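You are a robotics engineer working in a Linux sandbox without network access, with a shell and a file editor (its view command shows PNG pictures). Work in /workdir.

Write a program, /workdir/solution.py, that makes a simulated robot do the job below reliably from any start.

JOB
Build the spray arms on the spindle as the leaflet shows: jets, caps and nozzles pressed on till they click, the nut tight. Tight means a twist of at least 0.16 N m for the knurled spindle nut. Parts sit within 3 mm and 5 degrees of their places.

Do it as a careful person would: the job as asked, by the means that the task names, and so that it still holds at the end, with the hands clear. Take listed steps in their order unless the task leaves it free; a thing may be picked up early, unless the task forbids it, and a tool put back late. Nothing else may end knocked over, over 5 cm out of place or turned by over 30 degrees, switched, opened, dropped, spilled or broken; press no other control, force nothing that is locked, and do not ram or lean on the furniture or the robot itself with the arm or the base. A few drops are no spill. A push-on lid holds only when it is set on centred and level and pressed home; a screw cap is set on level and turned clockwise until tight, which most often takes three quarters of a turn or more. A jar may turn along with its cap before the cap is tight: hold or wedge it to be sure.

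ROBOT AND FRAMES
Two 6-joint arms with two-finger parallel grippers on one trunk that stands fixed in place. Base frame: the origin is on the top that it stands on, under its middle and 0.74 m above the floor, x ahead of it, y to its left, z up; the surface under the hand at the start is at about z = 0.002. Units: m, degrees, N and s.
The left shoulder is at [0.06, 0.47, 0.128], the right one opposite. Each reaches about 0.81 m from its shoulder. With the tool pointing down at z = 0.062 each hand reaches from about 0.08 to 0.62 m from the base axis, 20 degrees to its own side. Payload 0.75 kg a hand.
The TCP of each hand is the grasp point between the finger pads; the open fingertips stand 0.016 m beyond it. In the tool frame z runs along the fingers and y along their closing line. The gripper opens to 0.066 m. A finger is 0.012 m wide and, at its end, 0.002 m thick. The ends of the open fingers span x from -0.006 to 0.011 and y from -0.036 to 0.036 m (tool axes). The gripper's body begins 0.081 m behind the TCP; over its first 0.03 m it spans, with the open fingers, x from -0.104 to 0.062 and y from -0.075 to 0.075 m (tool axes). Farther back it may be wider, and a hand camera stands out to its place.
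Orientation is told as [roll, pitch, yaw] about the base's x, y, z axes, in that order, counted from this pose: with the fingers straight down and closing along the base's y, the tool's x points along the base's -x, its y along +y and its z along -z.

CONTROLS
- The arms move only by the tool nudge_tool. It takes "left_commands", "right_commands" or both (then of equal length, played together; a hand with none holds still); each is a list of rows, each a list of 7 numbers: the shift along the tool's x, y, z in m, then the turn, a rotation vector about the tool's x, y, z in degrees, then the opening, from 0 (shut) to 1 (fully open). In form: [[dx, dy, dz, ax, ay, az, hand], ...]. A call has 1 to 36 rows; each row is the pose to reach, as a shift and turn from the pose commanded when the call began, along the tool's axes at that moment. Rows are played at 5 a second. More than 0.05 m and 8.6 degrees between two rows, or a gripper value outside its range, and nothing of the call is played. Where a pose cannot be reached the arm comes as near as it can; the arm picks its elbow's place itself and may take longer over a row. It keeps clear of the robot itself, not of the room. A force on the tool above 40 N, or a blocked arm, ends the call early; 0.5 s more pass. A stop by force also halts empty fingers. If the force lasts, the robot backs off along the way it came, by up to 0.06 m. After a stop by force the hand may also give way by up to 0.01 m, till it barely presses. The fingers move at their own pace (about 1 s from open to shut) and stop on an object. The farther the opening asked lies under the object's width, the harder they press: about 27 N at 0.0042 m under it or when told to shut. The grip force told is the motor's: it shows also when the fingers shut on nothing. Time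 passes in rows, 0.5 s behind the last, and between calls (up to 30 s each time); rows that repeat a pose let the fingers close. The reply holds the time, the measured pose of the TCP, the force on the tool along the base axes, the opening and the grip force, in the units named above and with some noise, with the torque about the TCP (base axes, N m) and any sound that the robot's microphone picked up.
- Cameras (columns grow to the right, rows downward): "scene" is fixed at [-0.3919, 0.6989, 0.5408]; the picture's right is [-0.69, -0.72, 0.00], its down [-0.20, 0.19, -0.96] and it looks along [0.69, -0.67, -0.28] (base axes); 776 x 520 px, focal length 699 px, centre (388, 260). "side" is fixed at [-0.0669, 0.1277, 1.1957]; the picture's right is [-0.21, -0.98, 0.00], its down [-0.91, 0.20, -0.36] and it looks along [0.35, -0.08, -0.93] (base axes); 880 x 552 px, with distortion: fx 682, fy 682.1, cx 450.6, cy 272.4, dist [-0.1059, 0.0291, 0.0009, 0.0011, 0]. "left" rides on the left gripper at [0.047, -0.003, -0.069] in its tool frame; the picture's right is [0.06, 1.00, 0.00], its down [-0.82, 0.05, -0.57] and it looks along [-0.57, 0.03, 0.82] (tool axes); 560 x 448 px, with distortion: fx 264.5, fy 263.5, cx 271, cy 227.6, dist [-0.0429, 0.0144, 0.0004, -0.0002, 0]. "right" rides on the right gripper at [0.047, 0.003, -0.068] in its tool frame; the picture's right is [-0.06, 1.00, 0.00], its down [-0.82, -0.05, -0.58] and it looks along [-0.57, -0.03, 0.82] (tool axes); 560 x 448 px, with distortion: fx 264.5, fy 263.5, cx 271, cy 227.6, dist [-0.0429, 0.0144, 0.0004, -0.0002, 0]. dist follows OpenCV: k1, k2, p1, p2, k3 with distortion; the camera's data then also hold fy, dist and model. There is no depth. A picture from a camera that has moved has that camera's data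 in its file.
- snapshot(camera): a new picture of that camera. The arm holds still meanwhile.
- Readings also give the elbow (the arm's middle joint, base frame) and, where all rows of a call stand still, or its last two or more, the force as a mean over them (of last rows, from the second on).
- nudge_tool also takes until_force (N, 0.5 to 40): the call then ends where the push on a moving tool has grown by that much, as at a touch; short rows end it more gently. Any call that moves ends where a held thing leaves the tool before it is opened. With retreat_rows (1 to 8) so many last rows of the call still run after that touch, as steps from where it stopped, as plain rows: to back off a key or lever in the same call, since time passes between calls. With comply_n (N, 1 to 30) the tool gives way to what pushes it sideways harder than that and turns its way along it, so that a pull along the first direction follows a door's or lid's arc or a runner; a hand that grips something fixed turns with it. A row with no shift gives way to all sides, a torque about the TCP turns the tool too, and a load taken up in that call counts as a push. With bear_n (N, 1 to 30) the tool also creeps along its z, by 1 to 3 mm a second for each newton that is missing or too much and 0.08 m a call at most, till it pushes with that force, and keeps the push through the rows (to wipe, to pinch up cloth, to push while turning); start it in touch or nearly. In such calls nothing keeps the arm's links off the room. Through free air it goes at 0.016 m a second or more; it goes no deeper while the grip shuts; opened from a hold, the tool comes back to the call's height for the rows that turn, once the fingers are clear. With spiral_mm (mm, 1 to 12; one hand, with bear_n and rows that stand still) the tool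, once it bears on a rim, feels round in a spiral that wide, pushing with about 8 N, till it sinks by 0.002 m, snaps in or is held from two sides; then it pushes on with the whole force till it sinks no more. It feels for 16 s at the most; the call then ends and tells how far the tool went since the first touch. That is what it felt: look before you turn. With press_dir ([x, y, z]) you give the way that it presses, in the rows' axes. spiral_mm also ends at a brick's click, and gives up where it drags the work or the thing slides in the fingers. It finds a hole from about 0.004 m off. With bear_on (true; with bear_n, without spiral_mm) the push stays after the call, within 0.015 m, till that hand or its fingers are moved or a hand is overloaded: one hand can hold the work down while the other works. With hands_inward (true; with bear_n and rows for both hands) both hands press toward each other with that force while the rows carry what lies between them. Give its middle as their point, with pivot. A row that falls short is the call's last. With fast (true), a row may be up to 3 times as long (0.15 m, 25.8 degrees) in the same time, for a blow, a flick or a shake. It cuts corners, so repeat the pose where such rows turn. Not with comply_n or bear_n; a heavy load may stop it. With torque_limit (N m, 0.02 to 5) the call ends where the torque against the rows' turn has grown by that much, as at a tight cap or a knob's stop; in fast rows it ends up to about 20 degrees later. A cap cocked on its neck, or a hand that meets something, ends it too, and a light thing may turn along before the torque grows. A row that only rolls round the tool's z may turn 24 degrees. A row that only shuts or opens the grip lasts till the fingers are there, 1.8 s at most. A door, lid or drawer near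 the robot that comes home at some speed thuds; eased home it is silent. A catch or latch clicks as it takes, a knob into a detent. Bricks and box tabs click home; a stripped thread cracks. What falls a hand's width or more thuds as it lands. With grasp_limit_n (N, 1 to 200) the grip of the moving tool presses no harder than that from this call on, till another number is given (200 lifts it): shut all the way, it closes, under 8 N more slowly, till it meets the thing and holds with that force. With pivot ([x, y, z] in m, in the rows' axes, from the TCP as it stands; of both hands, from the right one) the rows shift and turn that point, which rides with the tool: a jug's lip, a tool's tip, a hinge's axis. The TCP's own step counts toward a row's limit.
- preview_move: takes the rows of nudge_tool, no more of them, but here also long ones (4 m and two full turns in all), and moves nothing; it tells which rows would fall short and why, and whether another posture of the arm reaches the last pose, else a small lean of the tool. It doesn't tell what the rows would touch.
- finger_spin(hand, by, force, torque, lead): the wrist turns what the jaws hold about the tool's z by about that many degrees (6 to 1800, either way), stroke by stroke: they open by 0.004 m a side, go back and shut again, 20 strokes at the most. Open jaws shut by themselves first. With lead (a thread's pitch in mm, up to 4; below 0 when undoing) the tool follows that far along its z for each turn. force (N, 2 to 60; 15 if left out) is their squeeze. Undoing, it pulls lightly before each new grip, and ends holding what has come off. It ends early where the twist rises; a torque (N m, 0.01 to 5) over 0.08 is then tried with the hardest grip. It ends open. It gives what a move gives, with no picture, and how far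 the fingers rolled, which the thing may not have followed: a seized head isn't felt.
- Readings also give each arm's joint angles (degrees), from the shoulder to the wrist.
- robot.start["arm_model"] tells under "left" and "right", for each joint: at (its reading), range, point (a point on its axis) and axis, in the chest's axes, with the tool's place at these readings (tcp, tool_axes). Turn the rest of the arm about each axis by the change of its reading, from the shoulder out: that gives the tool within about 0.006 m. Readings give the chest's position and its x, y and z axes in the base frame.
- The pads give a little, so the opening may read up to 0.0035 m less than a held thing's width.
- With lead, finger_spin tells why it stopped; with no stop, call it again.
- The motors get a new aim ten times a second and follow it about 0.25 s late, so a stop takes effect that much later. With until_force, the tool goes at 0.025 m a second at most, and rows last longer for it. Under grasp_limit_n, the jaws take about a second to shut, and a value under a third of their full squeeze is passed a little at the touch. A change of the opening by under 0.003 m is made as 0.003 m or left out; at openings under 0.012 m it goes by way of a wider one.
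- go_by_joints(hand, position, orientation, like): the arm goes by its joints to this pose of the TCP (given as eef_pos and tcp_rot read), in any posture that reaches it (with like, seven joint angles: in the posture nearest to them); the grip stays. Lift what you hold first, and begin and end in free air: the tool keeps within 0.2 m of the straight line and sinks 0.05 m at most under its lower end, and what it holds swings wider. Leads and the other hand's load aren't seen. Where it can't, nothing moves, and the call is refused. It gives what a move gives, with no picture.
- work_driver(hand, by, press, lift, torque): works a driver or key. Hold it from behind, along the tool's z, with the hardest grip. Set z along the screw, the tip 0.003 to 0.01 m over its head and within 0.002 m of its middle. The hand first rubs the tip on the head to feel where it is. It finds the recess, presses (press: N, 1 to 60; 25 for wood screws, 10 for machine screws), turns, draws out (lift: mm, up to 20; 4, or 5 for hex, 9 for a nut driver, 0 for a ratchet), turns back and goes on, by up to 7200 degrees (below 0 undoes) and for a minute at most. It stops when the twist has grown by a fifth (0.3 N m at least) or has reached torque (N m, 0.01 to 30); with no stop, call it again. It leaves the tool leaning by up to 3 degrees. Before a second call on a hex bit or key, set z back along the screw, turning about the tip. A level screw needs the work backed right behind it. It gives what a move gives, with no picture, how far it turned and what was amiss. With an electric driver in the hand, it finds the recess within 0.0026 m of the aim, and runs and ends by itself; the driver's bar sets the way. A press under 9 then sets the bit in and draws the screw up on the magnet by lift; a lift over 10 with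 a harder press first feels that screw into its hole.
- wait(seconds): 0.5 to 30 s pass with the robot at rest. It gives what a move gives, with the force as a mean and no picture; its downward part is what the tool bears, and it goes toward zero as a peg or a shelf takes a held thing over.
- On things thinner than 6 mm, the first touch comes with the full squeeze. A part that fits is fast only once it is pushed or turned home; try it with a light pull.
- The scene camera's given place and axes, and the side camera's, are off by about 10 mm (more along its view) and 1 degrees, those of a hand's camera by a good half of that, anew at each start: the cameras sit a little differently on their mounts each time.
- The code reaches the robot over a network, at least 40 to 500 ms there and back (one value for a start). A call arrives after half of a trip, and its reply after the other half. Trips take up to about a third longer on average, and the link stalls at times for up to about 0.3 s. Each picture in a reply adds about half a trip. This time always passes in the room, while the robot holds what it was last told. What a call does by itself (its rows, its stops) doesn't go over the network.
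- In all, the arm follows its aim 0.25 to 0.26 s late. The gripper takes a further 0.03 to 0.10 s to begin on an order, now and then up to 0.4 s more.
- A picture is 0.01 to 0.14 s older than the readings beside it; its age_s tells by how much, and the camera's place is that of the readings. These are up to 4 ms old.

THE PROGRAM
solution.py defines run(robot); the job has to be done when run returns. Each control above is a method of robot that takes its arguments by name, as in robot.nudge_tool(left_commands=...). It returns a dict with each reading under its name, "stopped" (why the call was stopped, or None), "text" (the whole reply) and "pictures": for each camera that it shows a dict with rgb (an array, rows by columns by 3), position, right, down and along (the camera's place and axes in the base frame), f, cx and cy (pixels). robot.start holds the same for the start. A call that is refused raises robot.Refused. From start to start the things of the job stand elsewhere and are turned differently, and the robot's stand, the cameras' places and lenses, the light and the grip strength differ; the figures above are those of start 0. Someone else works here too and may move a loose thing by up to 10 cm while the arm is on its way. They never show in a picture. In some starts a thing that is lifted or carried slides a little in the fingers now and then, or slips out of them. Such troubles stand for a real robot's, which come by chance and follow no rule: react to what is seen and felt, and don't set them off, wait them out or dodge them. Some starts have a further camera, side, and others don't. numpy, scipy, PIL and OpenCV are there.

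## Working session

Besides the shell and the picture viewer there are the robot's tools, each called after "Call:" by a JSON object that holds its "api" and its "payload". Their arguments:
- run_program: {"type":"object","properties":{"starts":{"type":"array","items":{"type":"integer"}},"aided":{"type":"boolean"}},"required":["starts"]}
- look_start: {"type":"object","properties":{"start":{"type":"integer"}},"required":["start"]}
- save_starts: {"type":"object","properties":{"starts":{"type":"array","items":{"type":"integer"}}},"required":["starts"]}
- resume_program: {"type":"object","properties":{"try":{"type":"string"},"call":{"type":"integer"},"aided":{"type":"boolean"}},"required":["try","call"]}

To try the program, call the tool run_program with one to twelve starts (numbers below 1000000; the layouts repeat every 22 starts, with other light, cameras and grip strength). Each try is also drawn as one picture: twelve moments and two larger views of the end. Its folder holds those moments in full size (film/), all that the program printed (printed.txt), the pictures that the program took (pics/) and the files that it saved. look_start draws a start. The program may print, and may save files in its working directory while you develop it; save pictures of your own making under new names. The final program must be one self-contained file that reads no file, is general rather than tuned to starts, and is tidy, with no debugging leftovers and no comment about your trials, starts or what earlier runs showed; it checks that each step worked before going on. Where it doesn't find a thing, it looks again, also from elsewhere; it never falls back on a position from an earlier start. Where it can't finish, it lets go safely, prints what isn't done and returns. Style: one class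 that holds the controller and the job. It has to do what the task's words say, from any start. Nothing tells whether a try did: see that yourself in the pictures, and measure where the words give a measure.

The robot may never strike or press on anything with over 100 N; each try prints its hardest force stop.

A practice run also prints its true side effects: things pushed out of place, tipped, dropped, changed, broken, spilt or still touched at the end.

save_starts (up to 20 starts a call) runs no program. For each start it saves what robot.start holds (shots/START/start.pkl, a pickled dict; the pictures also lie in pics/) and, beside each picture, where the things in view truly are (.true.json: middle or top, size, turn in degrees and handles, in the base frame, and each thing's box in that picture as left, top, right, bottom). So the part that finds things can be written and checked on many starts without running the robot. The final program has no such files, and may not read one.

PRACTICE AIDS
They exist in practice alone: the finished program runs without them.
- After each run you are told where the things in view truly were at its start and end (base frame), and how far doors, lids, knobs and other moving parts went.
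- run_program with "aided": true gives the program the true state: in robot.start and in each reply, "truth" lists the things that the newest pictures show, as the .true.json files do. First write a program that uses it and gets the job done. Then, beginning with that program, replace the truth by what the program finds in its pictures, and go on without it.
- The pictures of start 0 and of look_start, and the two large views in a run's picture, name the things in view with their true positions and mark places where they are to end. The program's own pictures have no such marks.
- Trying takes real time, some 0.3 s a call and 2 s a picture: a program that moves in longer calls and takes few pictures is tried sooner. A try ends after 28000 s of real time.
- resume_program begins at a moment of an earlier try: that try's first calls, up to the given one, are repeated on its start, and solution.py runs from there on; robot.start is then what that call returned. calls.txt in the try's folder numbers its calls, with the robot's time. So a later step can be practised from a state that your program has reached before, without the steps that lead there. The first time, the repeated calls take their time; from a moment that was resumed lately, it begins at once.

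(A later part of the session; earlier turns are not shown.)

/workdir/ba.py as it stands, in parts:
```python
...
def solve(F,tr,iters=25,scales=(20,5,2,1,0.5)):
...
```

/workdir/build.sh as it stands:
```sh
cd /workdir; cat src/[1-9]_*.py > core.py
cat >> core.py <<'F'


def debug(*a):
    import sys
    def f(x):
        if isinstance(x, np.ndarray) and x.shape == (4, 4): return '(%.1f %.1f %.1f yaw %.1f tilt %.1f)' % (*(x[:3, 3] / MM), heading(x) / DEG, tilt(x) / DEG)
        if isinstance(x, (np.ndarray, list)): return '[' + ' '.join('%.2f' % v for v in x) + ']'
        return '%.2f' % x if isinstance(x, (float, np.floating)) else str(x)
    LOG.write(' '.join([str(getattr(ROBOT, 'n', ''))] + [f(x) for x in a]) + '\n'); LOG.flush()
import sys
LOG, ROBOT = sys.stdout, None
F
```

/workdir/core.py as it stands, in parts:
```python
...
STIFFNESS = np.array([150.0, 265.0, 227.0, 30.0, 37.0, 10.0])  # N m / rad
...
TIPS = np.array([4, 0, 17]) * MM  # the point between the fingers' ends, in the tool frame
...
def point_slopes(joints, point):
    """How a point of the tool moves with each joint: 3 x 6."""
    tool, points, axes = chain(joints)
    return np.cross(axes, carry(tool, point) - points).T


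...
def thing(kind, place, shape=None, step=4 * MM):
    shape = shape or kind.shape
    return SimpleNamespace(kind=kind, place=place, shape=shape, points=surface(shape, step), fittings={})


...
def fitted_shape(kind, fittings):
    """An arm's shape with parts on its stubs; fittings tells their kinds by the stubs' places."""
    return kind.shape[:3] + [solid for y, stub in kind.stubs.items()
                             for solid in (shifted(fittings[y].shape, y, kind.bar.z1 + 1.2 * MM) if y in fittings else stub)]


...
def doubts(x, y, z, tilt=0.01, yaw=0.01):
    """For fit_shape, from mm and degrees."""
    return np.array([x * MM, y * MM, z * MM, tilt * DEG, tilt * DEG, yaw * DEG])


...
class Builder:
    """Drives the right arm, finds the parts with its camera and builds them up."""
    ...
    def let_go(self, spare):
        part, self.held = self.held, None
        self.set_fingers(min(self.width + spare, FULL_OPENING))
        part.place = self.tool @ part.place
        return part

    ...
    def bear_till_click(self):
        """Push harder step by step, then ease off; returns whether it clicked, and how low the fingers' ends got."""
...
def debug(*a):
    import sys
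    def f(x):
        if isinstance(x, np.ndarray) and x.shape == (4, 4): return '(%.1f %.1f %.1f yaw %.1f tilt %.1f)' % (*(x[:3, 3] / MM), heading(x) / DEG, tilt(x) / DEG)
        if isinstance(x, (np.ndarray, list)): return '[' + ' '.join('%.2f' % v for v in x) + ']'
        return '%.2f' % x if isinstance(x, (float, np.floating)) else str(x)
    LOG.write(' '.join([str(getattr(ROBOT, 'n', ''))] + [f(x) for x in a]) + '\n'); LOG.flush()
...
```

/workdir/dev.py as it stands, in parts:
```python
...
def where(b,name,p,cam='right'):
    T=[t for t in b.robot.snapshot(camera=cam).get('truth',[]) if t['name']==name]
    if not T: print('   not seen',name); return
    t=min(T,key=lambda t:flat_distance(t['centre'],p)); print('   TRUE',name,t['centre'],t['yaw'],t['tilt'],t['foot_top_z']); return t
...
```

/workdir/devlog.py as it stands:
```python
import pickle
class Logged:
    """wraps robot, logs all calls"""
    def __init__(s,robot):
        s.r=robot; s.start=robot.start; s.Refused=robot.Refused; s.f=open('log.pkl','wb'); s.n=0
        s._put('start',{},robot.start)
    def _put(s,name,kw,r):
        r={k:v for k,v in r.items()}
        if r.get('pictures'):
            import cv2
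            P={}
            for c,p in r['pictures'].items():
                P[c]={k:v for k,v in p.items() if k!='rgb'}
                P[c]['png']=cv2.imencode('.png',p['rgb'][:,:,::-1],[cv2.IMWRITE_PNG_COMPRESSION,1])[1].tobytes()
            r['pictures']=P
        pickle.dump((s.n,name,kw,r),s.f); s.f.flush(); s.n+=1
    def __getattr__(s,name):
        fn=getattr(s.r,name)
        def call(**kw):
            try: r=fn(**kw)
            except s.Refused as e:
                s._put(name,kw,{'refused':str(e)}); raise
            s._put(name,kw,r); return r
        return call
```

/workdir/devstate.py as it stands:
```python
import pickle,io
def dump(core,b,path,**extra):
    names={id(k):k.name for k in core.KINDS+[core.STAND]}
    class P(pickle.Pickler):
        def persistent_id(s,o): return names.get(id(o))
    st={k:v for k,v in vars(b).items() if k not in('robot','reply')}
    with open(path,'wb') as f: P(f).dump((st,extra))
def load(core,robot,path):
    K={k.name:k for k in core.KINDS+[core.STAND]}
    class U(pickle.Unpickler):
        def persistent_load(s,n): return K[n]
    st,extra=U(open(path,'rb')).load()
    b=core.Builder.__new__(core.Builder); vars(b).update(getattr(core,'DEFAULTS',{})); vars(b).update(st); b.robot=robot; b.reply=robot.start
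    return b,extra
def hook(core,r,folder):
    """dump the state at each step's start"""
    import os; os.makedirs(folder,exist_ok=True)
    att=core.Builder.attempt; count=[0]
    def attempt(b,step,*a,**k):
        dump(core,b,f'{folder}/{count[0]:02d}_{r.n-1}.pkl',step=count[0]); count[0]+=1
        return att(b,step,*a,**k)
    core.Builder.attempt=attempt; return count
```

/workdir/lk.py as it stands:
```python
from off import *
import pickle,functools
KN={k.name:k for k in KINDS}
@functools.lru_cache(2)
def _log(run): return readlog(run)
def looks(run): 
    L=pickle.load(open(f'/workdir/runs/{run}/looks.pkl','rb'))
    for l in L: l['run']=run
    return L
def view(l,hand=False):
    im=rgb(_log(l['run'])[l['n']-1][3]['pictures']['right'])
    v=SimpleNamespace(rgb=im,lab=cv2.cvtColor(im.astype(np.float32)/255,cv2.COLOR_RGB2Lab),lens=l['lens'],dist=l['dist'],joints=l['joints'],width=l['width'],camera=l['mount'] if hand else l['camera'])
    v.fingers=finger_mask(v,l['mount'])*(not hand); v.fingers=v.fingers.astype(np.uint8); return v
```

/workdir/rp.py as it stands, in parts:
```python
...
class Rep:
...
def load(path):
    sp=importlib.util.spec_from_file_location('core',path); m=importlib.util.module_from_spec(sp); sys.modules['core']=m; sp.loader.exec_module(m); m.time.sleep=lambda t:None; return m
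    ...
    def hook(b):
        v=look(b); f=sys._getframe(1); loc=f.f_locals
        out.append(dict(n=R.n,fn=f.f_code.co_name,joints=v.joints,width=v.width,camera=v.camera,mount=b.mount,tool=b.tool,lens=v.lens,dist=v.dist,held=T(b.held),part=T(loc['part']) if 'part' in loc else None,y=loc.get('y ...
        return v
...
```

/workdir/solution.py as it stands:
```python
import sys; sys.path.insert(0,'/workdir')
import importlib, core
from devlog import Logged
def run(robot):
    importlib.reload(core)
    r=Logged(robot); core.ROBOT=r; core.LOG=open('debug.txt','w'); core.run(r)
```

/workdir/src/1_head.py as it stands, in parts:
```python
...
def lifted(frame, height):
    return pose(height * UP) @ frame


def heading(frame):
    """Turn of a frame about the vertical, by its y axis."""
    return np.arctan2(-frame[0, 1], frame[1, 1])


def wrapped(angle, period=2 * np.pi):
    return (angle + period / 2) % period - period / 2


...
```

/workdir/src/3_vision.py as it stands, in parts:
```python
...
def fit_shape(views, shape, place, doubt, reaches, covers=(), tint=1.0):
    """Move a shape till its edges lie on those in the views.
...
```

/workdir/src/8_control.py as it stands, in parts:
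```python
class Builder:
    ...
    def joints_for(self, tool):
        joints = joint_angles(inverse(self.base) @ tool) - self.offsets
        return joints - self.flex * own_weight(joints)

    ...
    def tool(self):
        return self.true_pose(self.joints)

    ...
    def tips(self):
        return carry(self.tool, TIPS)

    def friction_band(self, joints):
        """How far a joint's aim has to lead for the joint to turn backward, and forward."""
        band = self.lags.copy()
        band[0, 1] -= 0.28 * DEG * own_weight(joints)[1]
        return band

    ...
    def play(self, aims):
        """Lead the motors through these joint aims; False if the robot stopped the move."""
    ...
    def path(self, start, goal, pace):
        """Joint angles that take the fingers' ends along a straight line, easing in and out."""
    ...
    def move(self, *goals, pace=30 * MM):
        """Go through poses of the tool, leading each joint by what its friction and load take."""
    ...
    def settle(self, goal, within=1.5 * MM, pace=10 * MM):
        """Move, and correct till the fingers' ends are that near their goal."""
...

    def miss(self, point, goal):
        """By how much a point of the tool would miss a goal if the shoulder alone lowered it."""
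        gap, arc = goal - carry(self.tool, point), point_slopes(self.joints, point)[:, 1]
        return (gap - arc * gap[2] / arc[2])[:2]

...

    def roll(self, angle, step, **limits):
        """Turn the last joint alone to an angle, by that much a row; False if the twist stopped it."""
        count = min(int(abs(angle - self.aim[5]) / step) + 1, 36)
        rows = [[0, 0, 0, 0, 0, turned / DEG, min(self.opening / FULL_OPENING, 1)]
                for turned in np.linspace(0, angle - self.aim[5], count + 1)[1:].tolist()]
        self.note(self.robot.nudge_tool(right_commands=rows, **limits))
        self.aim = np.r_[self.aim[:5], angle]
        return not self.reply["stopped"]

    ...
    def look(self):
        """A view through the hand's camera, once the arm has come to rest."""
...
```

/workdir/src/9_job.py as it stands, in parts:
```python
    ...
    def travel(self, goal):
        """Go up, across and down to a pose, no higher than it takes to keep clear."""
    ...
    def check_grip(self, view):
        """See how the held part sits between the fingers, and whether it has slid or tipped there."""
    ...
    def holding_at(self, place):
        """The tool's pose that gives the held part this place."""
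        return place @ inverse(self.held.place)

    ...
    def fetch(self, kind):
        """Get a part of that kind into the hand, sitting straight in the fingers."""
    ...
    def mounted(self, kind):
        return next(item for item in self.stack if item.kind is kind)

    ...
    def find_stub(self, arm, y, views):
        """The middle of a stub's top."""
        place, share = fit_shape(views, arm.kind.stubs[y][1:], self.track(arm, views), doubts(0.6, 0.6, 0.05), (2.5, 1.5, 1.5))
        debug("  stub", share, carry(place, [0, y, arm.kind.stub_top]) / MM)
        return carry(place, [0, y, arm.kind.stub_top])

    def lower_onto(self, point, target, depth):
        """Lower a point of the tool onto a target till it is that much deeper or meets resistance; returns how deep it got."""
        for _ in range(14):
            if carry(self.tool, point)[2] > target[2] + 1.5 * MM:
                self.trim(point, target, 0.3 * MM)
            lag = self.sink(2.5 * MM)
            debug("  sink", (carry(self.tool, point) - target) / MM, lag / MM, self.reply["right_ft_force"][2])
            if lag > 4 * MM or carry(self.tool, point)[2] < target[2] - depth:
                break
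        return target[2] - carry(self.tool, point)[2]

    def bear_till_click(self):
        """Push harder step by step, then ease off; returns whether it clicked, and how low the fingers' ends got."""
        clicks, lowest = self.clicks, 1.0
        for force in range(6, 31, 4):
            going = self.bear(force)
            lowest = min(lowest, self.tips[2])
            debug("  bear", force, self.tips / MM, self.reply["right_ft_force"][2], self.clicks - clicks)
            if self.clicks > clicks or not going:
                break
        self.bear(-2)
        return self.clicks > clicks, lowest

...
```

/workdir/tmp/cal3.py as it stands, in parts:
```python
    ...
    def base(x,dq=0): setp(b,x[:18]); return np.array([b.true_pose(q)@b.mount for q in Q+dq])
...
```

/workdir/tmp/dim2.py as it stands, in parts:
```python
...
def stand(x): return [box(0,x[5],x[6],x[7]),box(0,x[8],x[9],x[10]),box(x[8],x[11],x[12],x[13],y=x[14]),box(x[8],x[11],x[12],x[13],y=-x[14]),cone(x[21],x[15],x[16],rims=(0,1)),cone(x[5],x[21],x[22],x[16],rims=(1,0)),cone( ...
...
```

View /workdir/tmp/o.png

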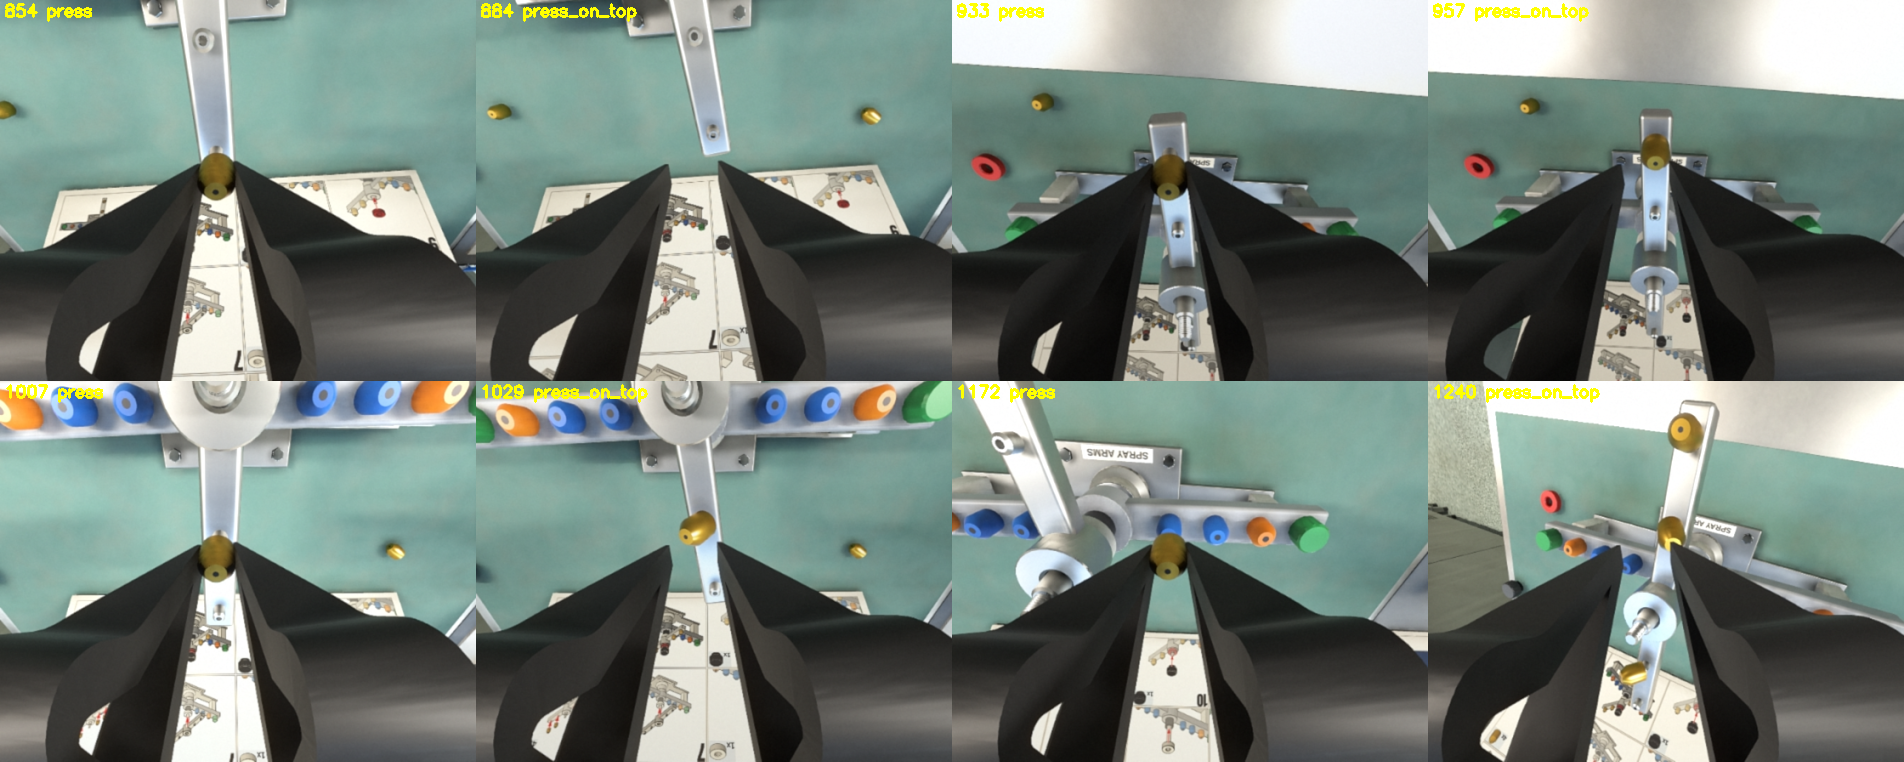

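```bash
cd /workdir; python - <<'E'
import re
p='src/8_control.py'; s=open(p).read()
a=s.index("    def miss(self"); b=s.index("    def roll(self")
s=s[:a]+'''    def slopes(self, point):
        """How a point of the tool moves with each joint."""
        return self.base[:3, :3] @ point_slopes(self.joints + self.offsets, point)

    def miss(self, point, goal):
        """By how much a point of the tool would miss a goal if the shoulder alone lowered it."""
        gap, arc = goal - carry(self.tool, point), self.slopes(point)[:, 1]
        return (gap - arc * gap[2] / arc[2])[:2]

    def slacken(self):
        """Aim waist, shoulder and elbow at where they are, so that their friction holds them."""
        band = self.friction_band(self.joints)
        lead = np.r_[band[:, 0].mean(), band[1, 1] - 0.4 * DEG, band[:, 2].mean()]
        self.play([np.r_[self.joints[:3] + lead, self.aim[3:]]])

    def trim(self, point, goal, within):
        """Bring a point of the tool over a goal with the wrist alone, shaking its joints free of their friction."""
        for _ in range(6):
            gap = self.miss(point, goal)
            if np.linalg.norm(gap) < within:
                return True
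            slopes, band = self.slopes(point)[:2, 3:5], self.friction_band(self.joints)
            change = np.linalg.solve(slopes, gap)
            loose = np.r_[0, 0, 0, np.abs(change) * np.linalg.norm(slopes, axis=0) > 0.6 * within, 0]
            rest = np.where(loose, self.joints + band.mean(0) + np.r_[0, 0, 0, change, 0], self.aim)
            rest[1] = min(self.aim[1], self.joints[1] + band[1, 1] - 0.4 * DEG)
            self.play([rest + loose * swing * DEG for swing in (0.55, -0.45, 0.35, -0.27, 0.19, -0.1, 0)])
        return False

    def sink(self, depth):
        """Lower the hand with the shoulder alone, so that it keeps its line; returns how far the aim now lies deeper."""
        lever, free = -self.slopes(TIPS)[2, 1], self.friction_band(self.joints)[1, 1]
        aim = self.aim.copy()
        aim[1] = max(aim[1], self.joints[1] + free - 0.15 * DEG) + depth / lever
        self.play([aim, aim])
        return (self.aim[1] - self.joints[1] - free) * lever

    def bear(self, line, force):
        """Push with about that force (N) straight down the line through a pose; False if the robot stopped it."""
        joints = self.joints_for(lifted(line, self.tips[2] - carry(line, TIPS)[2]))
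        band = self.friction_band(joints)
        aim = joints + band.mean(0) - force * self.slopes(TIPS)[2] / STIFFNESS
        aim[1] += (band[1, 1] - band[0, 1]) / 2
        return self.play([(self.aim + aim) / 2, aim, aim])

'''+s[b:]
open(p,'w').write(s)
p='src/9_job.py'; s=open(p).read()
s=s.replace('''        for _ in range(14):
            if carry(self.tool, point)[2] > target[2] + 1.5 * MM:''','''        self.slacken()
        for _ in range(14):
            if carry(self.tool, point)[2] > target[2] + 1.5 * MM:''')
s=s.replace('''        clicks, lowest = self.clicks, 1.0
        for force in range(6, 31, 4):
            going = self.bear(force)''','''        clicks, lowest, line = self.clicks, 1.0, self.tool
        for force in range(6, 31, 4):
            going = self.bear(line, force) and self.tips[2] > carry(line, TIPS)[2] - 9 * MM''')
s=s.replace("self.bear(-2)","self.bear(line, -2)")
open(p,'w').write(s)
E
sh build.sh
cat > devsol.py <<'E'
import sys; sys.path.insert(0,'/workdir')
import importlib, core, devstate, json
from devlog import Logged
def run(robot):
    importlib.reload(core)
    r=Logged(robot); core.ROBOT=r; core.LOG=open('debug.txt','w')
    if robot.start['clock']>0:
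        import exp; importlib.reload(exp); return exp.go(core,r)
    devstate.hook(core,r,'states'); core.run(r)
E
cp devsol.py solution.py
cat > exp.py <<'E'
import numpy as np, devstate
def capture(c,b,arm_kind,y,yaw,offsets):
    MM,DEG,UP,carry,pose,turn=c.MM,c.DEG,c.UP,c.carry,c.pose,c.turn
    arm,kind=b.mounted(arm_kind),arm_kind.fittings[y]
    if not b.held: b.fetch(kind)
    stub=carry(arm.place,[0,y,arm_kind.stub_top]); R=turn((c.wrapped(c.heading(arm.place),np.pi/2)+yaw*DEG)*UP)
    b.travel(b.holding_at(pose(stub+25*MM*UP,R)))
    for k,(dx,dy) in enumerate(offsets):
        X,Y=b.tool[:3,0]*[1,1,0],b.tool[:3,1]*[1,1,0]
        if k%2==0 or arm_kind is c.RINSE_ARM:
            b.settle(b.holding_at(pose(stub+10*MM*UP-12*MM*X,R)))
            v=b.look(); b.check_grip(v); stub=b.find_stub(arm,y,[v]); seen=stub.copy()
        t=stub+dx*MM*X+dy*MM*Y
        b.settle(b.holding_at(pose(t+5*MM*UP,R)))
        p=b.held.place[:3,3]; b.slacken(); tr=[]
        for _ in range(12):
            if carry(b.tool,p)[2]>t[2]+1.5*MM: b.trim(p,t,.25*MM)
            lag=b.sink(2*MM); e=carry(b.tool,p)-stub
            tr.append('(%.2f %.2f %.1f|%.1f %.0f)'%(e@X/MM,e@Y/MM,e[2]/MM,lag/MM,b.reply['right_ft_force'][2]))
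            if lag>3*MM or e[2]<-6*MM: break
        c.debug('TRY',dx,dy,'stub',stub/MM,'held',p/MM,' '.join(x for x in tr if float(x.split()[2].split('|')[0])<2.5))
        b.move(c.lifted(b.tool,10*MM),pace=5*MM)
def go(c,r):
    b,e=devstate.load(c,r,'/workdir/runs/025_start15/states/10_614.pkl')
    offs=[(x,0) for x in(0,.5,-.5,1,-1,1.5,-1.5,2,-2)]
    capture(c,b,c.WASH_ARM,-48*c.MM,90,offs+[(x,y) for x in(.7,-.7) for y in(.7,-.7,1.3,-1.3)]+offs)
E
```

```text
(no output)
```

Call:
{"api": "resume_program", "payload": {"try": "025_start15", "call": 614}}

```text
start 15: the program ran to its end; ended at 3643 s after 1535 calls; force stops 0; side effects: spray jet4 is still touched; picture: runs/026_start15/film.png
truly, at the start (base frame, m): bearing ring middle [0.426, -0.249, 0.008], turned -159.0 degrees; wash arm middle [0.486, -0.032, 0.015], turned -90.0 degrees; spacer sleeve middle [0.235, -0.053, 0.013], turned 1.0 degrees; bearing ring middle [0.334, -0.497, 0.008], turned 61.0 degrees; rinse arm middle [0.485, -0.38, 0.017], turned -90.0 degrees; thrust washer middle [0.551, -0.506, 0.007], turned -16.0 degrees; drive jet middle [0.188, -0.109, 0.009], turned 117.0 degrees; wash jet middle [0.248, -0.19, 0.011], turned 39.0 degrees; wash jet middle [0.265, -0.14, 0.011], turned 146.0 degrees; wash jet middle [0.06, -0.16, 0.009], turned -154.0 degrees; wash jet middle [0.195, -0.275, 0.009], turned 75.0 degrees; drive jet middle [0.273, -0.374, 0.011], turned -155.0 degrees; flushing cap middle [0.298, 0.054, 0.01], turned -35.0 degrees; flushing cap middle [0.418, 0.036, 0.01], turned 126.0 degrees; rinse nozzle middle [0.433, -0.5, 0.011], turned -67.0 degrees; rinse nozzle middle [0.284, -0.422, 0.011], turned 54.0 degrees
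truly, at the end (base frame, m): bearing ring middle [0.342, -0.23, 0.048], turned -156.0 degrees; wash arm middle [0.342, -0.23, 0.067], turned -89.0 degrees; spacer sleeve middle [0.235, -0.053, 0.013], turned 1.0 degrees; bearing ring middle [0.334, -0.497, 0.008], turned 61.0 degrees; rinse arm middle [0.485, -0.38, 0.017], turned -90.0 degrees; thrust washer middle [0.551, -0.506, 0.007], turned -16.0 degrees; drive jet middle [0.345, -0.342, 0.081], turned 117.0 degrees; wash jet middle [0.248, -0.19, 0.011], turned 39.0 degrees; wash jet middle [0.341, -0.15, 0.081], turned 56.0 degrees; wash jet middle [0.344, -0.31, 0.081], turned 112.0 degrees; wash jet middle [0.344, -0.277, 0.099], turned 162.0 degrees; drive jet middle [0.34, -0.118, 0.081], turned -154.0 degrees; flushing cap middle [0.345, -0.376, 0.08], turned -42.0 degrees; flushing cap middle [0.339, -0.084, 0.08], turned 106.0 degrees; rinse nozzle middle [0.433, -0.5, 0.011], turned -67.0 degrees; rinse nozzle middle [0.284, -0.422, 0.011], turned 54.0 degrees
```

```bash
cd /workdir; grep TRY runs/026_start15/debug.txt | cut -c1-260
```

```text
28 TRY 0 0 stub [345.05 -282.49 77.72] held [3.65 1.08 21.27] (-0.04 -0.24 0.8|-0.0 3) (-0.11 -0.25 0.1|1.4 7) (0.03 0.22 -0.3|2.7 7) (0.04 -0.08 -0.3|4.5 12)
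47 TRY 0.50 0 stub [345.05 -282.49 77.72] held [3.65 1.08 21.27] (0.51 -0.02 1.8|0.4 2) (0.58 0.54 -0.4|0.1 1) (0.37 0.63 -0.6|1.9 5) (0.48 1.13 -3.9|0.5 2) (0.64 1.40 -5.5|0.9 1) (0.65 1.20 -5.6|2.7 7) (0.45 1.00 -5.8|4.4 11)
72 TRY -0.50 0 stub [345.09 -283.14 77.48] held [3.66 1.09 21.18] (-0.44 -0.25 2.2|0.4 1) (-0.54 -0.54 1.8|1.9 4) (-0.63 -0.30 1.9|1.1 3) (-0.49 -0.32 0.6|1.6 4) (-0.50 -0.21 0.4|3.6 9)
90 TRY 1 0 stub [345.09 -283.14 77.48] held [3.66 1.09 21.18] (0.93 -0.02 0.6|0.7 1) (0.26 0.77 -0.6|1.2 2) (0.26 1.22 -4.0|-0.0 1) (0.47 0.87 -4.8|1.0 4) (0.20 0.95 -5.2|2.6 7) (0.15 0.82 -5.4|3.4 10)
116 TRY -1 0 stub [344.97 -283.33 77.12] held [3.66 1.10 21.19] (-1.05 -0.11 1.4|0.9 2) (-0.66 0.30 0.6|1.6 3) (-0.66 0.30 0.6|3.6 8)
135 TRY 1.50 0 stub [344.97 -283.33 77.12] held [3.66 1.10 21.19] (1.72 -0.21 1.9|-0.1 -1) (1.38 -0.20 2.0|1.1 2) (1.11 0.46 0.5|1.9 3) (1.01 0.50 0.4|3.5 6)
153 TRY -1.50 0 stub [344.56 -283.37 77.21] held [3.67 1.10 21.17] (-1.60 -0.34 2.4|1.7 1) (-1.56 -0.11 1.7|3.0 2)
216 TRY 2 0 stub [344.56 -283.37 77.21] held [3.67 1.10 21.17] (2.09 -0.09 1.8|1.6 3) (2.40 -0.43 2.2|0.8 2) (2.54 -0.35 2.4|0.6 1)
253 TRY -2 0 stub [344.28 -283.19 77.57] held [3.69 1.10 21.13] (-1.61 -0.25 1.1|2.1 3) (-1.60 -0.21 1.1|3.8 6)
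341 TRY 0.70 0.70 stub [344.28 -283.19 77.57] held [3.69 1.10 21.13] 
426 TRY 0.70 -0.70 stub [344.50 -283.22 77.26] held [3.68 1.07 21.24] 
506 TRY 0.70 1.30 stub [344.50 -283.22 77.26] held [3.68 1.07 21.24] (1.41 1.20 2.3|1.1 3) (1.61 1.16 2.2|0.9 4)
596 TRY 0.70 -1.30 stub [344.27 -283.20 78.08] held [3.76 1.15 21.00] 
683 TRY -0.70 0.70 stub [344.27 -283.20 78.08] held [3.76 1.15 21.00] 
773 TRY -0.70 -0.70 stub [344.11 -283.04 78.02] held [3.72 1.11 21.17] 
844 TRY -0.70 1.30 stub [344.11 -283.04 78.02] held [3.72 1.11 21.17] 
928 TRY -0.70 -1.30 stub [344.25 -283.06 77.38] held [3.73 1.11 21.16] 
1015 TRY 0 0 stub [344.25 -283.06 77.38] held [3.73 1.11 21.16] 
1105 TRY 0.50 0 stub [344.32 -283.21 77.55] held [3.75 1.14 21.06] (1.29 -0.10 2.4|1.1 4) (1.46 -0.71 1.7|0.6 4) (1.56 -0.18 1.6|1.0 2) (1.11 -0.17 1.8|1.0 2) (1.70 -0.33 1.5|0.7 4)
1193 TRY -0.50 0 stub [344.32 -283.21 77.55] held [3.75 1.14 21.06] 
1283 TRY 1 0 stub [344.36 -283.22 77.45] held [3.74 1.13 21.11] (1.79 -0.22 2.3|0.6 2) (2.22 -0.71 2.3|1.3 2) (1.54 -0.68 1.9|1.0 0) (1.72 -0.05 1.8|0.5 3)
1345 TRY -1 0 stub [344.36 -283.22 77.45] held [3.74 1.13 21.11] (-1.11 0.11 2.0|0.3 0) (-0.97 -0.59 1.9|0.9 3) (-0.47 -0.58 1.8|1.1 3) (-0.59 -0.71 1.9|0.7 3) (-1.00 -0.43 1.7|1.0 2) (0.02 -0.07 1.5|1.0 3) (-0.56 -0.28 1.3|1.1 3) (-0.38 0.02 0.0|1.5 3) (-0.35
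1425 TRY 1.50 0 stub [345.09 -283.12 77.68] held [3.71 1.11 21.21] (2.06 -0.60 2.4|0.9 3) (1.97 -0.21 2.2|0.7 2) (2.10 -0.96 1.4|0.8 4) (2.20 -0.95 1.2|2.8 6)
1452 TRY -1.50 0 stub [345.09 -283.12 77.68] held [3.71 1.11 21.21] (-1.18 -0.15 0.9|1.1 2) (-0.84 -0.11 0.4|2.5 6) (-0.94 -0.21 0.4|4.4 9)
1500 TRY 2 0 stub [344.83 -282.84 77.70] held [3.73 1.11 21.17] (2.23 -0.19 1.1|1.0 2) (1.25 0.45 -0.3|1.5 3) (1.04 0.55 -0.6|3.3 8)
1535 TRY -2 0 stub [344.83 -282.84 77.70] held [3.73 1.11 21.17] (-0.72 0.21 1.1|-0.4 3) (-0.72 0.26 0.2|0.9 5) (-0.59 0.25 -0.0|2.6 6) (-0.69 0.25 -0.1|4.5 12)
```

```bash
cd /workdir; cat > devsol.py <<'E'
import sys; sys.path.insert(0,'/workdir')
import importlib, core, devstate, json, pickle
from devlog import Logged
def run(robot):
    importlib.reload(core); importlib.reload(devstate)
    r=Logged(robot); core.ROBOT=r; core.LOG=open('debug.txt','w'); devstate.trace(core,r)
    if robot.start['clock']>0:
        import exp; importlib.reload(exp); return exp.go(core,r)
    devstate.hook(core,r,'states'); core.run(r)
E
cp devsol.py solution.py
cat >> devstate.py <<'E'
def trace(core,r):
    """record every play and look"""
    import sys
    f=open('trace.pkl','wb'); g=open('looks.pkl','wb'); play,look=core.Builder.play,core.Builder.look
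    def p(b,*a,**k):
        try: return play(b,*a,**k)
        finally: pickle.dump(dict(n=r.n-1,fn=sys._getframe(1).f_code.co_name,aim=b.aim,joints=b.joints,band=b.friction_band(b.joints),tips=b.tips,force=b.reply['right_ft_force']),f); f.flush()
    def T(p): return None if p is None else (p.kind.name,p.place.copy(),dict((y,k.name) for y,k in p.fittings.items()))
    def l(b,*a,**k):
        v=look(b,*a,**k); fr=sys._getframe(1); loc=fr.f_locals
        pickle.dump(dict(n=r.n,fn=fr.f_code.co_name,joints=v.joints,width=v.width,camera=v.camera,mount=b.mount,tool=b.tool,lens=v.lens,dist=v.dist,held=T(b.held),part=T(loc['part']) if 'part' in loc else None,y=loc.get('y'),stack=[T(p) for p in b.stack],stand=b.stand and b.stand.place,cal=(b.base,b.offsets,b.flex)),g); g.flush()
        return v
    core.Builder.play,core.Builder.look=p,l
def stream(path):
    out=[]
    with open(path,'rb') as f:
        while True:
            try: x=pickle.load(f)
            except Exception: return out
            out+=x if isinstance(x,list) else [x]
E
sed -i "s|L=pickle.load(open(f'/workdir/runs/{run}/looks.pkl','rb'))|import devstate; L=devstate.stream(f'/workdir/runs/{run}/looks.pkl')|" lk.py
cat > exp.py <<'E'
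import numpy as np, devstate
def capture(c,b,arm_kind,y,yaw,offsets,wiggle=True):
    MM,DEG,UP,carry,pose,turn=c.MM,c.DEG,c.UP,c.carry,c.pose,c.turn
    arm,kind=b.mounted(arm_kind),arm_kind.fittings[y]
    if not b.held: b.fetch(kind)
    stub=carry(arm.place,[0,y,arm_kind.stub_top]); R=turn((c.wrapped(c.heading(arm.place),np.pi/2)+yaw*DEG)*UP)
    b.travel(b.holding_at(pose(stub+25*MM*UP,R)))
    for k,(dx,dy) in enumerate(offsets):
        X,Y=b.tool[:3,0]*[1,1,0],b.tool[:3,1]*[1,1,0]
        b.settle(b.holding_at(pose(stub+12*MM*UP-10*MM*X,R)))
        v=b.look(); b.check_grip(v); stub=b.find_stub(arm,y,[v])
        t=stub+dx*MM*X+dy*MM*Y
        b.settle(b.holding_at(pose(t+5*MM*UP,R)))
        p=b.held.place[:3,3]; b.slacken(); tr=[]; z=1; wig=0
        def rec(lag,tag=''):
            e=carry(b.tool,p)-stub
            if e[2]<2.5*MM: tr.append(tag+'(%.2f %.2f %.1f|%.1f)'%(e@X/MM,e@Y/MM,e[2]/MM,lag/MM))
            return e
        for _ in range(12):
            h=carry(b.tool,p)[2]
            if h>t[2]+1.5*MM and h<z-1*MM: b.trim(p,t,.3*MM); z=h
            lag=b.sink(2*MM); e=rec(lag)
            if lag>3*MM and e[2]>-2.5*MM and wiggle and wig<2:
                wig+=1; a=b.aim.copy(); amp=(.4,.55)[wig-1]*DEG
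                b.play([a+amp*np.array([0,0,0,np.cos(w),np.sin(w),0]) for w in np.arange(9)*np.pi/3]+[a]); e=rec(0,'W')
                if e[2]>-2.5*MM and wig<2:
                    wig+=1; amp=.55*DEG
                    b.play([a+amp*np.array([0,0,0,np.cos(w),np.sin(w),0]) for w in np.arange(9)*np.pi/3]+[a]); e=rec(0,'W')
            elif lag>3*MM or e[2]<-6*MM: break
        v=b.look(); b.check_grip(v); s2=b.find_stub(arm,y,[v]); e=carry(b.tool,b.held.place[:3,3])-s2
        c.debug('TRY',dx,dy,'held',p/MM,' '.join(tr),'SEEN',[e@X/MM,e@Y/MM,e[2]/MM])
        b.move(c.lifted(b.tool,10*MM),pace=5*MM)
def go(c,r):
    b,e=devstate.load(c,r,'/workdir/runs/025_start15/states/10_614.pkl')
    capture(c,b,c.WASH_ARM,-48*c.MM,90,[(.3,1),(0,1),(.3,.5),(.3,1.5),(.3,2),(1,1),(-.5,1),(1.5,1),(-1,1),(0,0),(0,-.5),(.3,2.5),(0,0),(0,1)])
    capture(c,b,c.WASH_ARM,48*c.MM,-90,[(0,0),(0,1),(0,-1),(1,0),(-1,0),(0,.5)])
E
```

```text
(no output)
```

Call:
{"api": "resume_program", "payload": {"try": "025_start15", "call": 614}}

```text
start 15: the program ran to its end; ended at 1437 s after 416 calls; force stops 0; side effects: spray jet4 is still touched; picture: runs/027_start15/film.png
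truly, at the start (base frame, m): bearing ring middle [0.426, -0.249, 0.008], turned -159.0 degrees; wash arm middle [0.486, -0.032, 0.015], turned -90.0 degrees; spacer sleeve middle [0.235, -0.053, 0.013], turned 1.0 degrees; bearing ring middle [0.334, -0.497, 0.008], turned 61.0 degrees; rinse arm middle [0.485, -0.38, 0.017], turned -90.0 degrees; thrust washer middle [0.551, -0.506, 0.007], turned -16.0 degrees; drive jet middle [0.188, -0.109, 0.009], turned 117.0 degrees; wash jet middle [0.248, -0.19, 0.011], turned 39.0 degrees; wash jet middle [0.265, -0.14, 0.011], turned 146.0 degrees; wash jet middle [0.06, -0.16, 0.009], turned -154.0 degrees; wash jet middle [0.195, -0.275, 0.009], turned 75.0 degrees; drive jet middle [0.273, -0.374, 0.011], turned -155.0 degrees; flushing cap middle [0.298, 0.054, 0.01], turned -35.0 degrees; flushing cap middle [0.418, 0.036, 0.01], turned 126.0 degrees; rinse nozzle middle [0.433, -0.5, 0.011], turned -67.0 degrees; rinse nozzle middle [0.284, -0.422, 0.011], turned 54.0 degrees
truly, at the end (base frame, m): bearing ring middle [0.342, -0.23, 0.048], turned -159.0 degrees; wash arm middle [0.342, -0.23, 0.067], turned -89.0 degrees; spacer sleeve middle [0.235, -0.053, 0.013], turned 1.0 degrees; bearing ring middle [0.334, -0.497, 0.008], turned 61.0 degrees; rinse arm middle [0.485, -0.38, 0.017], turned -90.0 degrees; thrust washer middle [0.551, -0.506, 0.007], turned -16.0 degrees; drive jet middle [0.343, -0.342, 0.081], turned 116.0 degrees; wash jet middle [0.248, -0.19, 0.011], turned 39.0 degrees; wash jet middle [0.341, -0.15, 0.081], turned 55.0 degrees; wash jet middle [0.343, -0.31, 0.081], turned 111.0 degrees; wash jet middle [0.342, -0.182, 0.093], turned -14.0 degrees; drive jet middle [0.341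, -0.118, 0.081], turned -155.0 degrees; flushing cap middle [0.344, -0.376, 0.08], turned -43.0 degrees; flushing cap middle [0.34, -0.084, 0.08], turned 106.0 degrees; rinse nozzle middle [0.433, -0.5, 0.011], turned -67.0 degrees; rinse nozzle middle [0.284, -0.422, 0.011], turned 54.0 degrees
```

```bash
cd /workdir; grep TRY $(ls -d runs/* | tail -1)/debug.txt | cut -c1-300
```

```text
29 TRY 0.30 1 held [3.70 1.10 21.79] (0.33 0.88 1.6|0.2) (0.40 1.00 -0.8|-0.3) (0.54 1.28 -1.7|0.7) (0.55 1.73 -4.9|-0.4) (0.55 1.54 -5.6|1.1) (0.45 1.54 -5.6|3.0) SEEN [0.23 0.50 -6.40]
47 TRY 0 1 held [3.71 1.10 21.74] (0.14 0.71 0.7|0.2) (0.75 1.57 -1.8|0.0) (0.75 1.72 -2.3|1.6) (0.66 1.86 -5.1|0.3) (0.77 1.91 -5.5|1.9) (0.71 1.80 -5.6|3.5) SEEN [0.45 0.71 -6.24]
75 TRY 0.30 0.50 held [3.69 1.10 21.82] (0.37 0.15 1.9|1.7) (0.44 0.51 0.3|2.2) (0.34 0.51 0.1|4.0) W(0.38 1.78 -4.1|0.0) (0.38 1.34 -4.6|0.9) (0.49 1.05 -5.1|2.5) (0.52 1.03 -5.2|4.3) SEEN [0.47 0.61 -6.66]
92 TRY 0.30 1.50 held [3.69 1.11 21.74] (-0.04 1.36 1.0|0.2) (0.13 1.58 -1.5|-0.1) (0.31 1.61 -3.6|-0.4) (0.25 1.58 -4.6|0.1) (0.15 1.58 -4.9|1.9) (0.10 1.41 -4.9|3.2) SEEN [0.48 0.82 -6.61]
114 TRY 0.30 2 held [3.68 1.10 21.79] (0.42 1.60 0.0|0.0) (0.49 2.16 -2.4|-0.4) (0.48 2.26 -2.7|1.5) (0.56 2.48 -5.0|1.2) (0.50 2.31 -5.2|2.4) (0.40 2.20 -5.3|4.2) SEEN [0.33 0.26 -6.19]
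131 TRY 1 1 held [3.66 1.08 21.87] (1.36 0.72 1.1|-0.3) (1.05 0.62 0.3|1.1) (0.62 1.06 -2.6|0.0) (0.52 0.87 -3.0|1.6) (0.48 1.48 -5.4|1.5) (0.62 1.42 -6.1|2.7) SEEN [0.55 0.85 -6.37]
150 TRY -0.50 1 held [3.66 1.09 21.87] (-0.90 0.89 2.3|0.2) (-0.96 0.83 1.3|1.1) (-0.69 1.01 -0.3|1.6) (-0.59 1.06 -0.6|3.2) W(-0.14 2.00 -3.4|0.0) (-0.08 1.94 -5.0|0.5) (-0.28 1.69 -5.3|2.4) (-0.28 1.64 -5.5|3.9) SEEN [0.13 0.62 -6.56]
172 TRY 1.50 1 held [3.67 1.07 21.87] (1.49 1.13 2.4|0.5) (1.22 1.27 0.3|0.9) (1.05 1.35 -0.0|2.5) (0.76 2.04 -3.6|0.9) (0.80 1.83 -5.4|1.0) (0.70 1.73 -5.4|2.8) (0.70 1.63 -5.5|4.7) SEEN [0.47 0.72 -6.53]
193 TRY -1 1 held [3.68 1.09 21.78] (-0.96 0.88 0.3|0.3) (-0.95 0.92 0.1|1.9) (-0.61 1.16 -0.4|3.4) W(-0.45 2.51 -3.8|0.0) (-0.12 1.23 -4.6|1.0) (-0.11 1.28 -5.2|2.4) (-0.21 1.18 -5.2|4.3) SEEN [0.15 0.34 -6.24]
219 TRY 0 0 held [3.69 1.10 21.79] (0.27 -0.44 2.0|1.3) (0.11 0.23 0.1|0.6) (0.11 0.23 -0.1|2.5) (0.10 0.38 -0.8|4.0) W(0.52 1.04 -3.4|0.0) (0.01 0.74 -4.4|1.9) (0.18 0.91 -6.0|2.2) SEEN [0.26 0.65 -6.58]
241 TRY 0 -0.50 held [3.72 1.11 21.70] (0.00 -0.55 0.9|1.1) (0.14 -0.32 0.6|2.7) (0.14 -0.42 0.6|4.6) W(0.36 -0.01 -3.7|0.0) (0.30 0.27 -5.1|0.3) (-0.01 -0.27 -5.4|1.8) (-0.01 -0.47 -5.8|3.5) SEEN [0.15 0.07 -6.51]
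259 TRY 0.30 2.50 held [3.63 1.17 21.89] (-0.24 2.09 2.0|0.4) (0.15 2.50 0.9|-0.1) (-0.25 1.66 0.2|0.9) (0.25 2.39 -3.2|-0.1) (0.32 2.95 -5.7|-0.6) (0.36 2.93 -5.8|1.2) (0.37 2.88 -6.2|2.6) SEEN [0.36 1.31 -6.71]
280 TRY 0 0 held [3.61 1.15 21.96] (-0.24 -0.64 1.0|-0.1) (0.42 0.29 -0.6|0.9) (0.43 0.19 -0.6|2.8) (0.32 0.19 -0.7|4.7) W(0.62 1.25 -5.7|0.0) (0.62 1.05 -5.7|1.1) (0.42 0.75 -5.9|2.6) (0.23 0.64 -5.9|4.4) SEEN [0.25 -0.00 -6.82]
305 TRY 0 1 held [3.30 1.12 22.24] (-0.09 0.91 1.9|0.0) (-0.06 1.00 -0.0|0.3) (-0.07 0.62 -1.5|1.3) (-0.05 1.16 -3.7|0.7) (0.22 1.39 -5.7|0.6) (0.27 1.42 -6.0|1.9) SEEN [0.49 0.44 -6.53]
327 TRY 0 0 held [3.54 1.26 21.13] (0.06 -0.09 1.1|-1.1) (0.25 0.02 0.8|0.6) (-0.48 -0.39 -2.4|-0.6) (-0.37 -0.38 -2.7|1.1) (-0.77 -0.77 -5.8|-0.1) (-0.68 -0.66 -5.8|1.8) (-0.48 -0.55 -6.0|3.4) SEEN [0.38 0.05 -6.39]
350 TRY 0 1 held [3.54 1.27 21.09] (0.60 1.13 2.2|0.4) (-0.03 0.65 -1.0|-0.8) (-0.03 0.65 -1.0|1.2) (-0.14 0.60 -1.4|2.8) (-0.14 0.69 -1.5|4.7) W(-0.51 0.30 -5.9|0.0) (-0.10 0.86 -6.0|1.7) SEEN [0.50 0.24 -6.39]
367 TRY 0 -1 held [3.45 1.23 21.11] (0.19 -0.85 1.7|-1.0) (0.13 -1.11 0.1|-0.7) (0.12 -1.02 -0.4|1.0) (-0.04 -0.90 -0.8|1.8) (-0.09 -0.79 -0.8|3.5) W(-0.19 -0.55 -5.9|0.0) (-0.23 -0.52 -6.0|0.7) (-0.23 -0.41 -6.3|2.5) SEEN [0.47 0.15 -6.60]
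383 TRY 1 0 held [3.05 1.19 21.18] (0.98 -0.12 0.7|-0.7) (1.13 0.06 0.1|0.1) (1.16 0.19 0.0|0.9) (1.25 0.30 0.0|2.7) (1.08 0.90 -0.9|3.6) W(0.27 1.13 -2.3|0.0) W(-0.35 1.19 -5.7|0.0) (-0.33 1.71 -6.0|0.9) SEEN [0.03 0.36 -6.10]
397 TRY -1 0 held [1.98 1.09 20.70] (-0.81 0.11 1.6|-0.5) (-1.18 -0.09 -0.3|-0.3) (-0.94 -0.14 -2.7|-0.8) (-1.08 -0.15 -4.8|-0.8) (-1.10 -0.28 -6.0|0.2) SEEN [0.03 -0.26 -6.35]
416 TRY 0 0.50 held [2.00 1.11 20.69] (0.16 0.95 2.1|-0.7) (-0.07 0.94 0.1|-0.6) (-0.20 0.81 -0.6|0.7) (-0.17 0.85 -0.7|1.6) (-0.18 0.95 -0.7|3.5) W(-0.23 1.24 -1.4|0.0) W(-0.37 1.11 -5.3|0.0) (-0.60 1.34 -5.7|0.8) (-0.62 1.40 -6.1|2.3) SEEN [0.38 0.07 -6.69]
```

```bash
cd /workdir
python - <<'E'
s=open('exp.py').read()
s=s.replace("def capture(c,b,arm_kind,y,yaw,offsets,wiggle=True):","def capture(c,b,arm_kind,y,yaw,offsets,wiggle=True,press=False):")
s=s.replace("e[2]>-2.5*MM","e[2]>-4*MM").replace("e[2]<-6*MM","e[2]<-8*MM")
s=s.replace("v=b.look(); b.check_grip(v); s2=b.find_stub(arm,y,[v]);","v=b.look(); b.check_grip(v); s2=seen(c,b,arm,y,v);")
s=s.replace("        b.move(c.lifted(b.tool,10*MM),pace=5*MM)\n","""        if press and k==len(offsets)-1:
            ck=b.bear_till_click(); v=b.look(); b.check_grip(v); s2=seen(c,b,arm,y,v); e=carry(b.tool,b.held.place[:3,3])-s2
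            c.debug('TRY pressed',ck[0],[e@X/MM,e@Y/MM,e[2]/MM],b.held.place)
            b.let_go(7*MM); f={**arm.fittings,y:kind}
            vars(arm).update(vars(c.thing(arm_kind,arm.place,c.fitted_shape(arm_kind,f))),fittings=f)
            b.move(c.lifted(b.tool,25*MM),pace=12*MM); b.look()
        else: b.move(c.lifted(b.tool,10*MM),pace=5*MM)
def seen(c,b,arm,y,v):
    pl,sh=c.fit_shape([v],arm.shape,arm.place,c.doubts(1,1,.5,tilt=1.2,yaw=2),(6,4,2,1.5),[b.stand]+[i for i in b.stack if i is not arm])
    c.debug('  TRY arm',sh,pl); arm.place=c.pose(arm.place[:3,3],c.turn(c.heading(pl)*c.UP))
    return c.carry(pl,[0,y,arm.kind.stub_top])
""")
s=s[:s.index("def go")]+'''def go(c,r):
    b,e=devstate.load(c,r,'/workdir/runs/025_start8/states/15_833.pkl')
    for y in(-100,100,-55,55):
        capture(c,b,c.RINSE_ARM,y*c.MM,0,[(0,0),(1,0),(-1,0),(0,1),(0,-1),(0,0)] if y in(-100,55) else [(0,0)],press=True)
'''
open('exp.py','w').write(s)
E
```

```text
(no output)
```

Call:
{"api": "resume_program", "payload": {"try": "025_start8", "call": 833}}

```text
start 8: the program crashed; ended at 1417 s after 232 calls; force stops 2, the hardest at 40 N; side effects: spray rinse arm is still touched; spray nozzle0 is still touched; picture: runs/028_start8/film.png
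truly, at the start (base frame, m): bearing ring middle [0.184, -0.074, 0.006], turned -79.0 degrees; wash arm middle [0.479, -0.079, 0.015], turned -91.0 degrees; spacer sleeve middle [0.233, -0.077, 0.013], turned -101.0 degrees; bearing ring middle [0.124, -0.34, 0.006], turned -125.0 degrees; rinse arm middle [0.489, -0.38, 0.017], turned -93.0 degrees; thrust washer middle [0.326, -0.448, 0.007], turned 112.0 degrees; drive jet middle [0.401, -0.349, 0.011], turned -126.0 degrees; wash jet middle [0.211, -0.139, 0.009], turned 153.0 degrees; wash jet middle [0.427, -0.244, 0.011], turned -58.0 degrees; wash jet middle [0.209, -0.315, 0.009], turned -53.0 degrees; wash jet middle [0.193, -0.22, 0.009], turned -168.0 degrees; drive jet middle [0.24, -0.19, 0.011], turned 55.0 degrees; flushing cap middle [0.313, 0.069, 0.01], turned 88.0 degrees; flushing cap middle [0.109, -0.083, 0.008], turned 66.0 degrees; rinse nozzle middle [0.44, -0.438, 0.011], turned 81.0 degrees; rinse nozzle middle [0.252, -0.366, 0.011], turned -125.0 degrees
truly, at the end (base frame, m): bearing ring middle [0.342, -0.23, 0.048], turned -53.0 degrees; wash arm middle [0.342, -0.23, 0.067], turned -88.0 degrees; spacer sleeve middle [0.342, -0.23, 0.091], turned -108.0 degrees; bearing ring middle [0.342, -0.23, 0.108], turned -123.0 degrees; rinse arm middle [0.342, -0.23, 0.129], turned -176.0 degrees; thrust washer middle [0.326, -0.448, 0.007], turned 112.0 degrees; drive jet middle [0.338, -0.118, 0.081], turned 49.0 degrees; wash jet middle [0.345, -0.31, 0.081], turned 68.0 degrees; wash jet middle [0.344, -0.278, 0.081], turned 18.0 degrees; wash jet middle [0.339, -0.15, 0.081], turned -144.0 degrees; wash jet middle [0.34, -0.182, 0.081], turned 108.0 degrees; drive jet middle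 [0.346, -0.342, 0.081], turned 49.0 degrees; flushing cap middle [0.336, -0.084, 0.08], turned 79.0 degrees; flushing cap middle [0.348, -0.376, 0.08], turned 72.0 degrees; rinse nozzle middle [0.4, -0.229, 0.144], turned 66.0 degrees; rinse nozzle middle [0.252, -0.366, 0.011], turned -125.0 degrees
Traceback (most recent call last):
  File "solution.py", line 8, in run
    import exp; importlib.reload(exp); return exp.go(core,r)
                                              ~~~~~~^^^^^^^^
  File "/workdir/exp.py", line 46, in go
    capture(c,b,c.RINSE_ARM,y*c.MM,0,[(0,0),(1,0),(-1,0),(0,1),(0,-1),(0,0)] if y in(-100,55) else [(0,0)],press=True)
    ~~~~~~~^^^^^^^^^^^^^^^^^^^^^^^^^^^^^^^^^^^^^^^^^^^^^^^^^^^^^^^^^^^^^^^^^^^^^^^^^^^^^^^^^^^^^^^^^^^^^^^^^^^^^^^^^^^
  File "/workdir/exp.py", line 33, in capture
    ck=b.bear_till_click(); v=b.look(); b.check_grip(v); s2=seen(c,b,arm,y,v); e=carry(b.tool,b.held.place[:3,3])-s2
                                        ~~~~~~~~~~~~^^^
  File "/workdir/core.py", line 1183, in check_grip
    raise Trouble(f"the {held.kind.name} does not sit right in the fingers")
core.Trouble: the rinse nozzle does not sit right in the fingers
```

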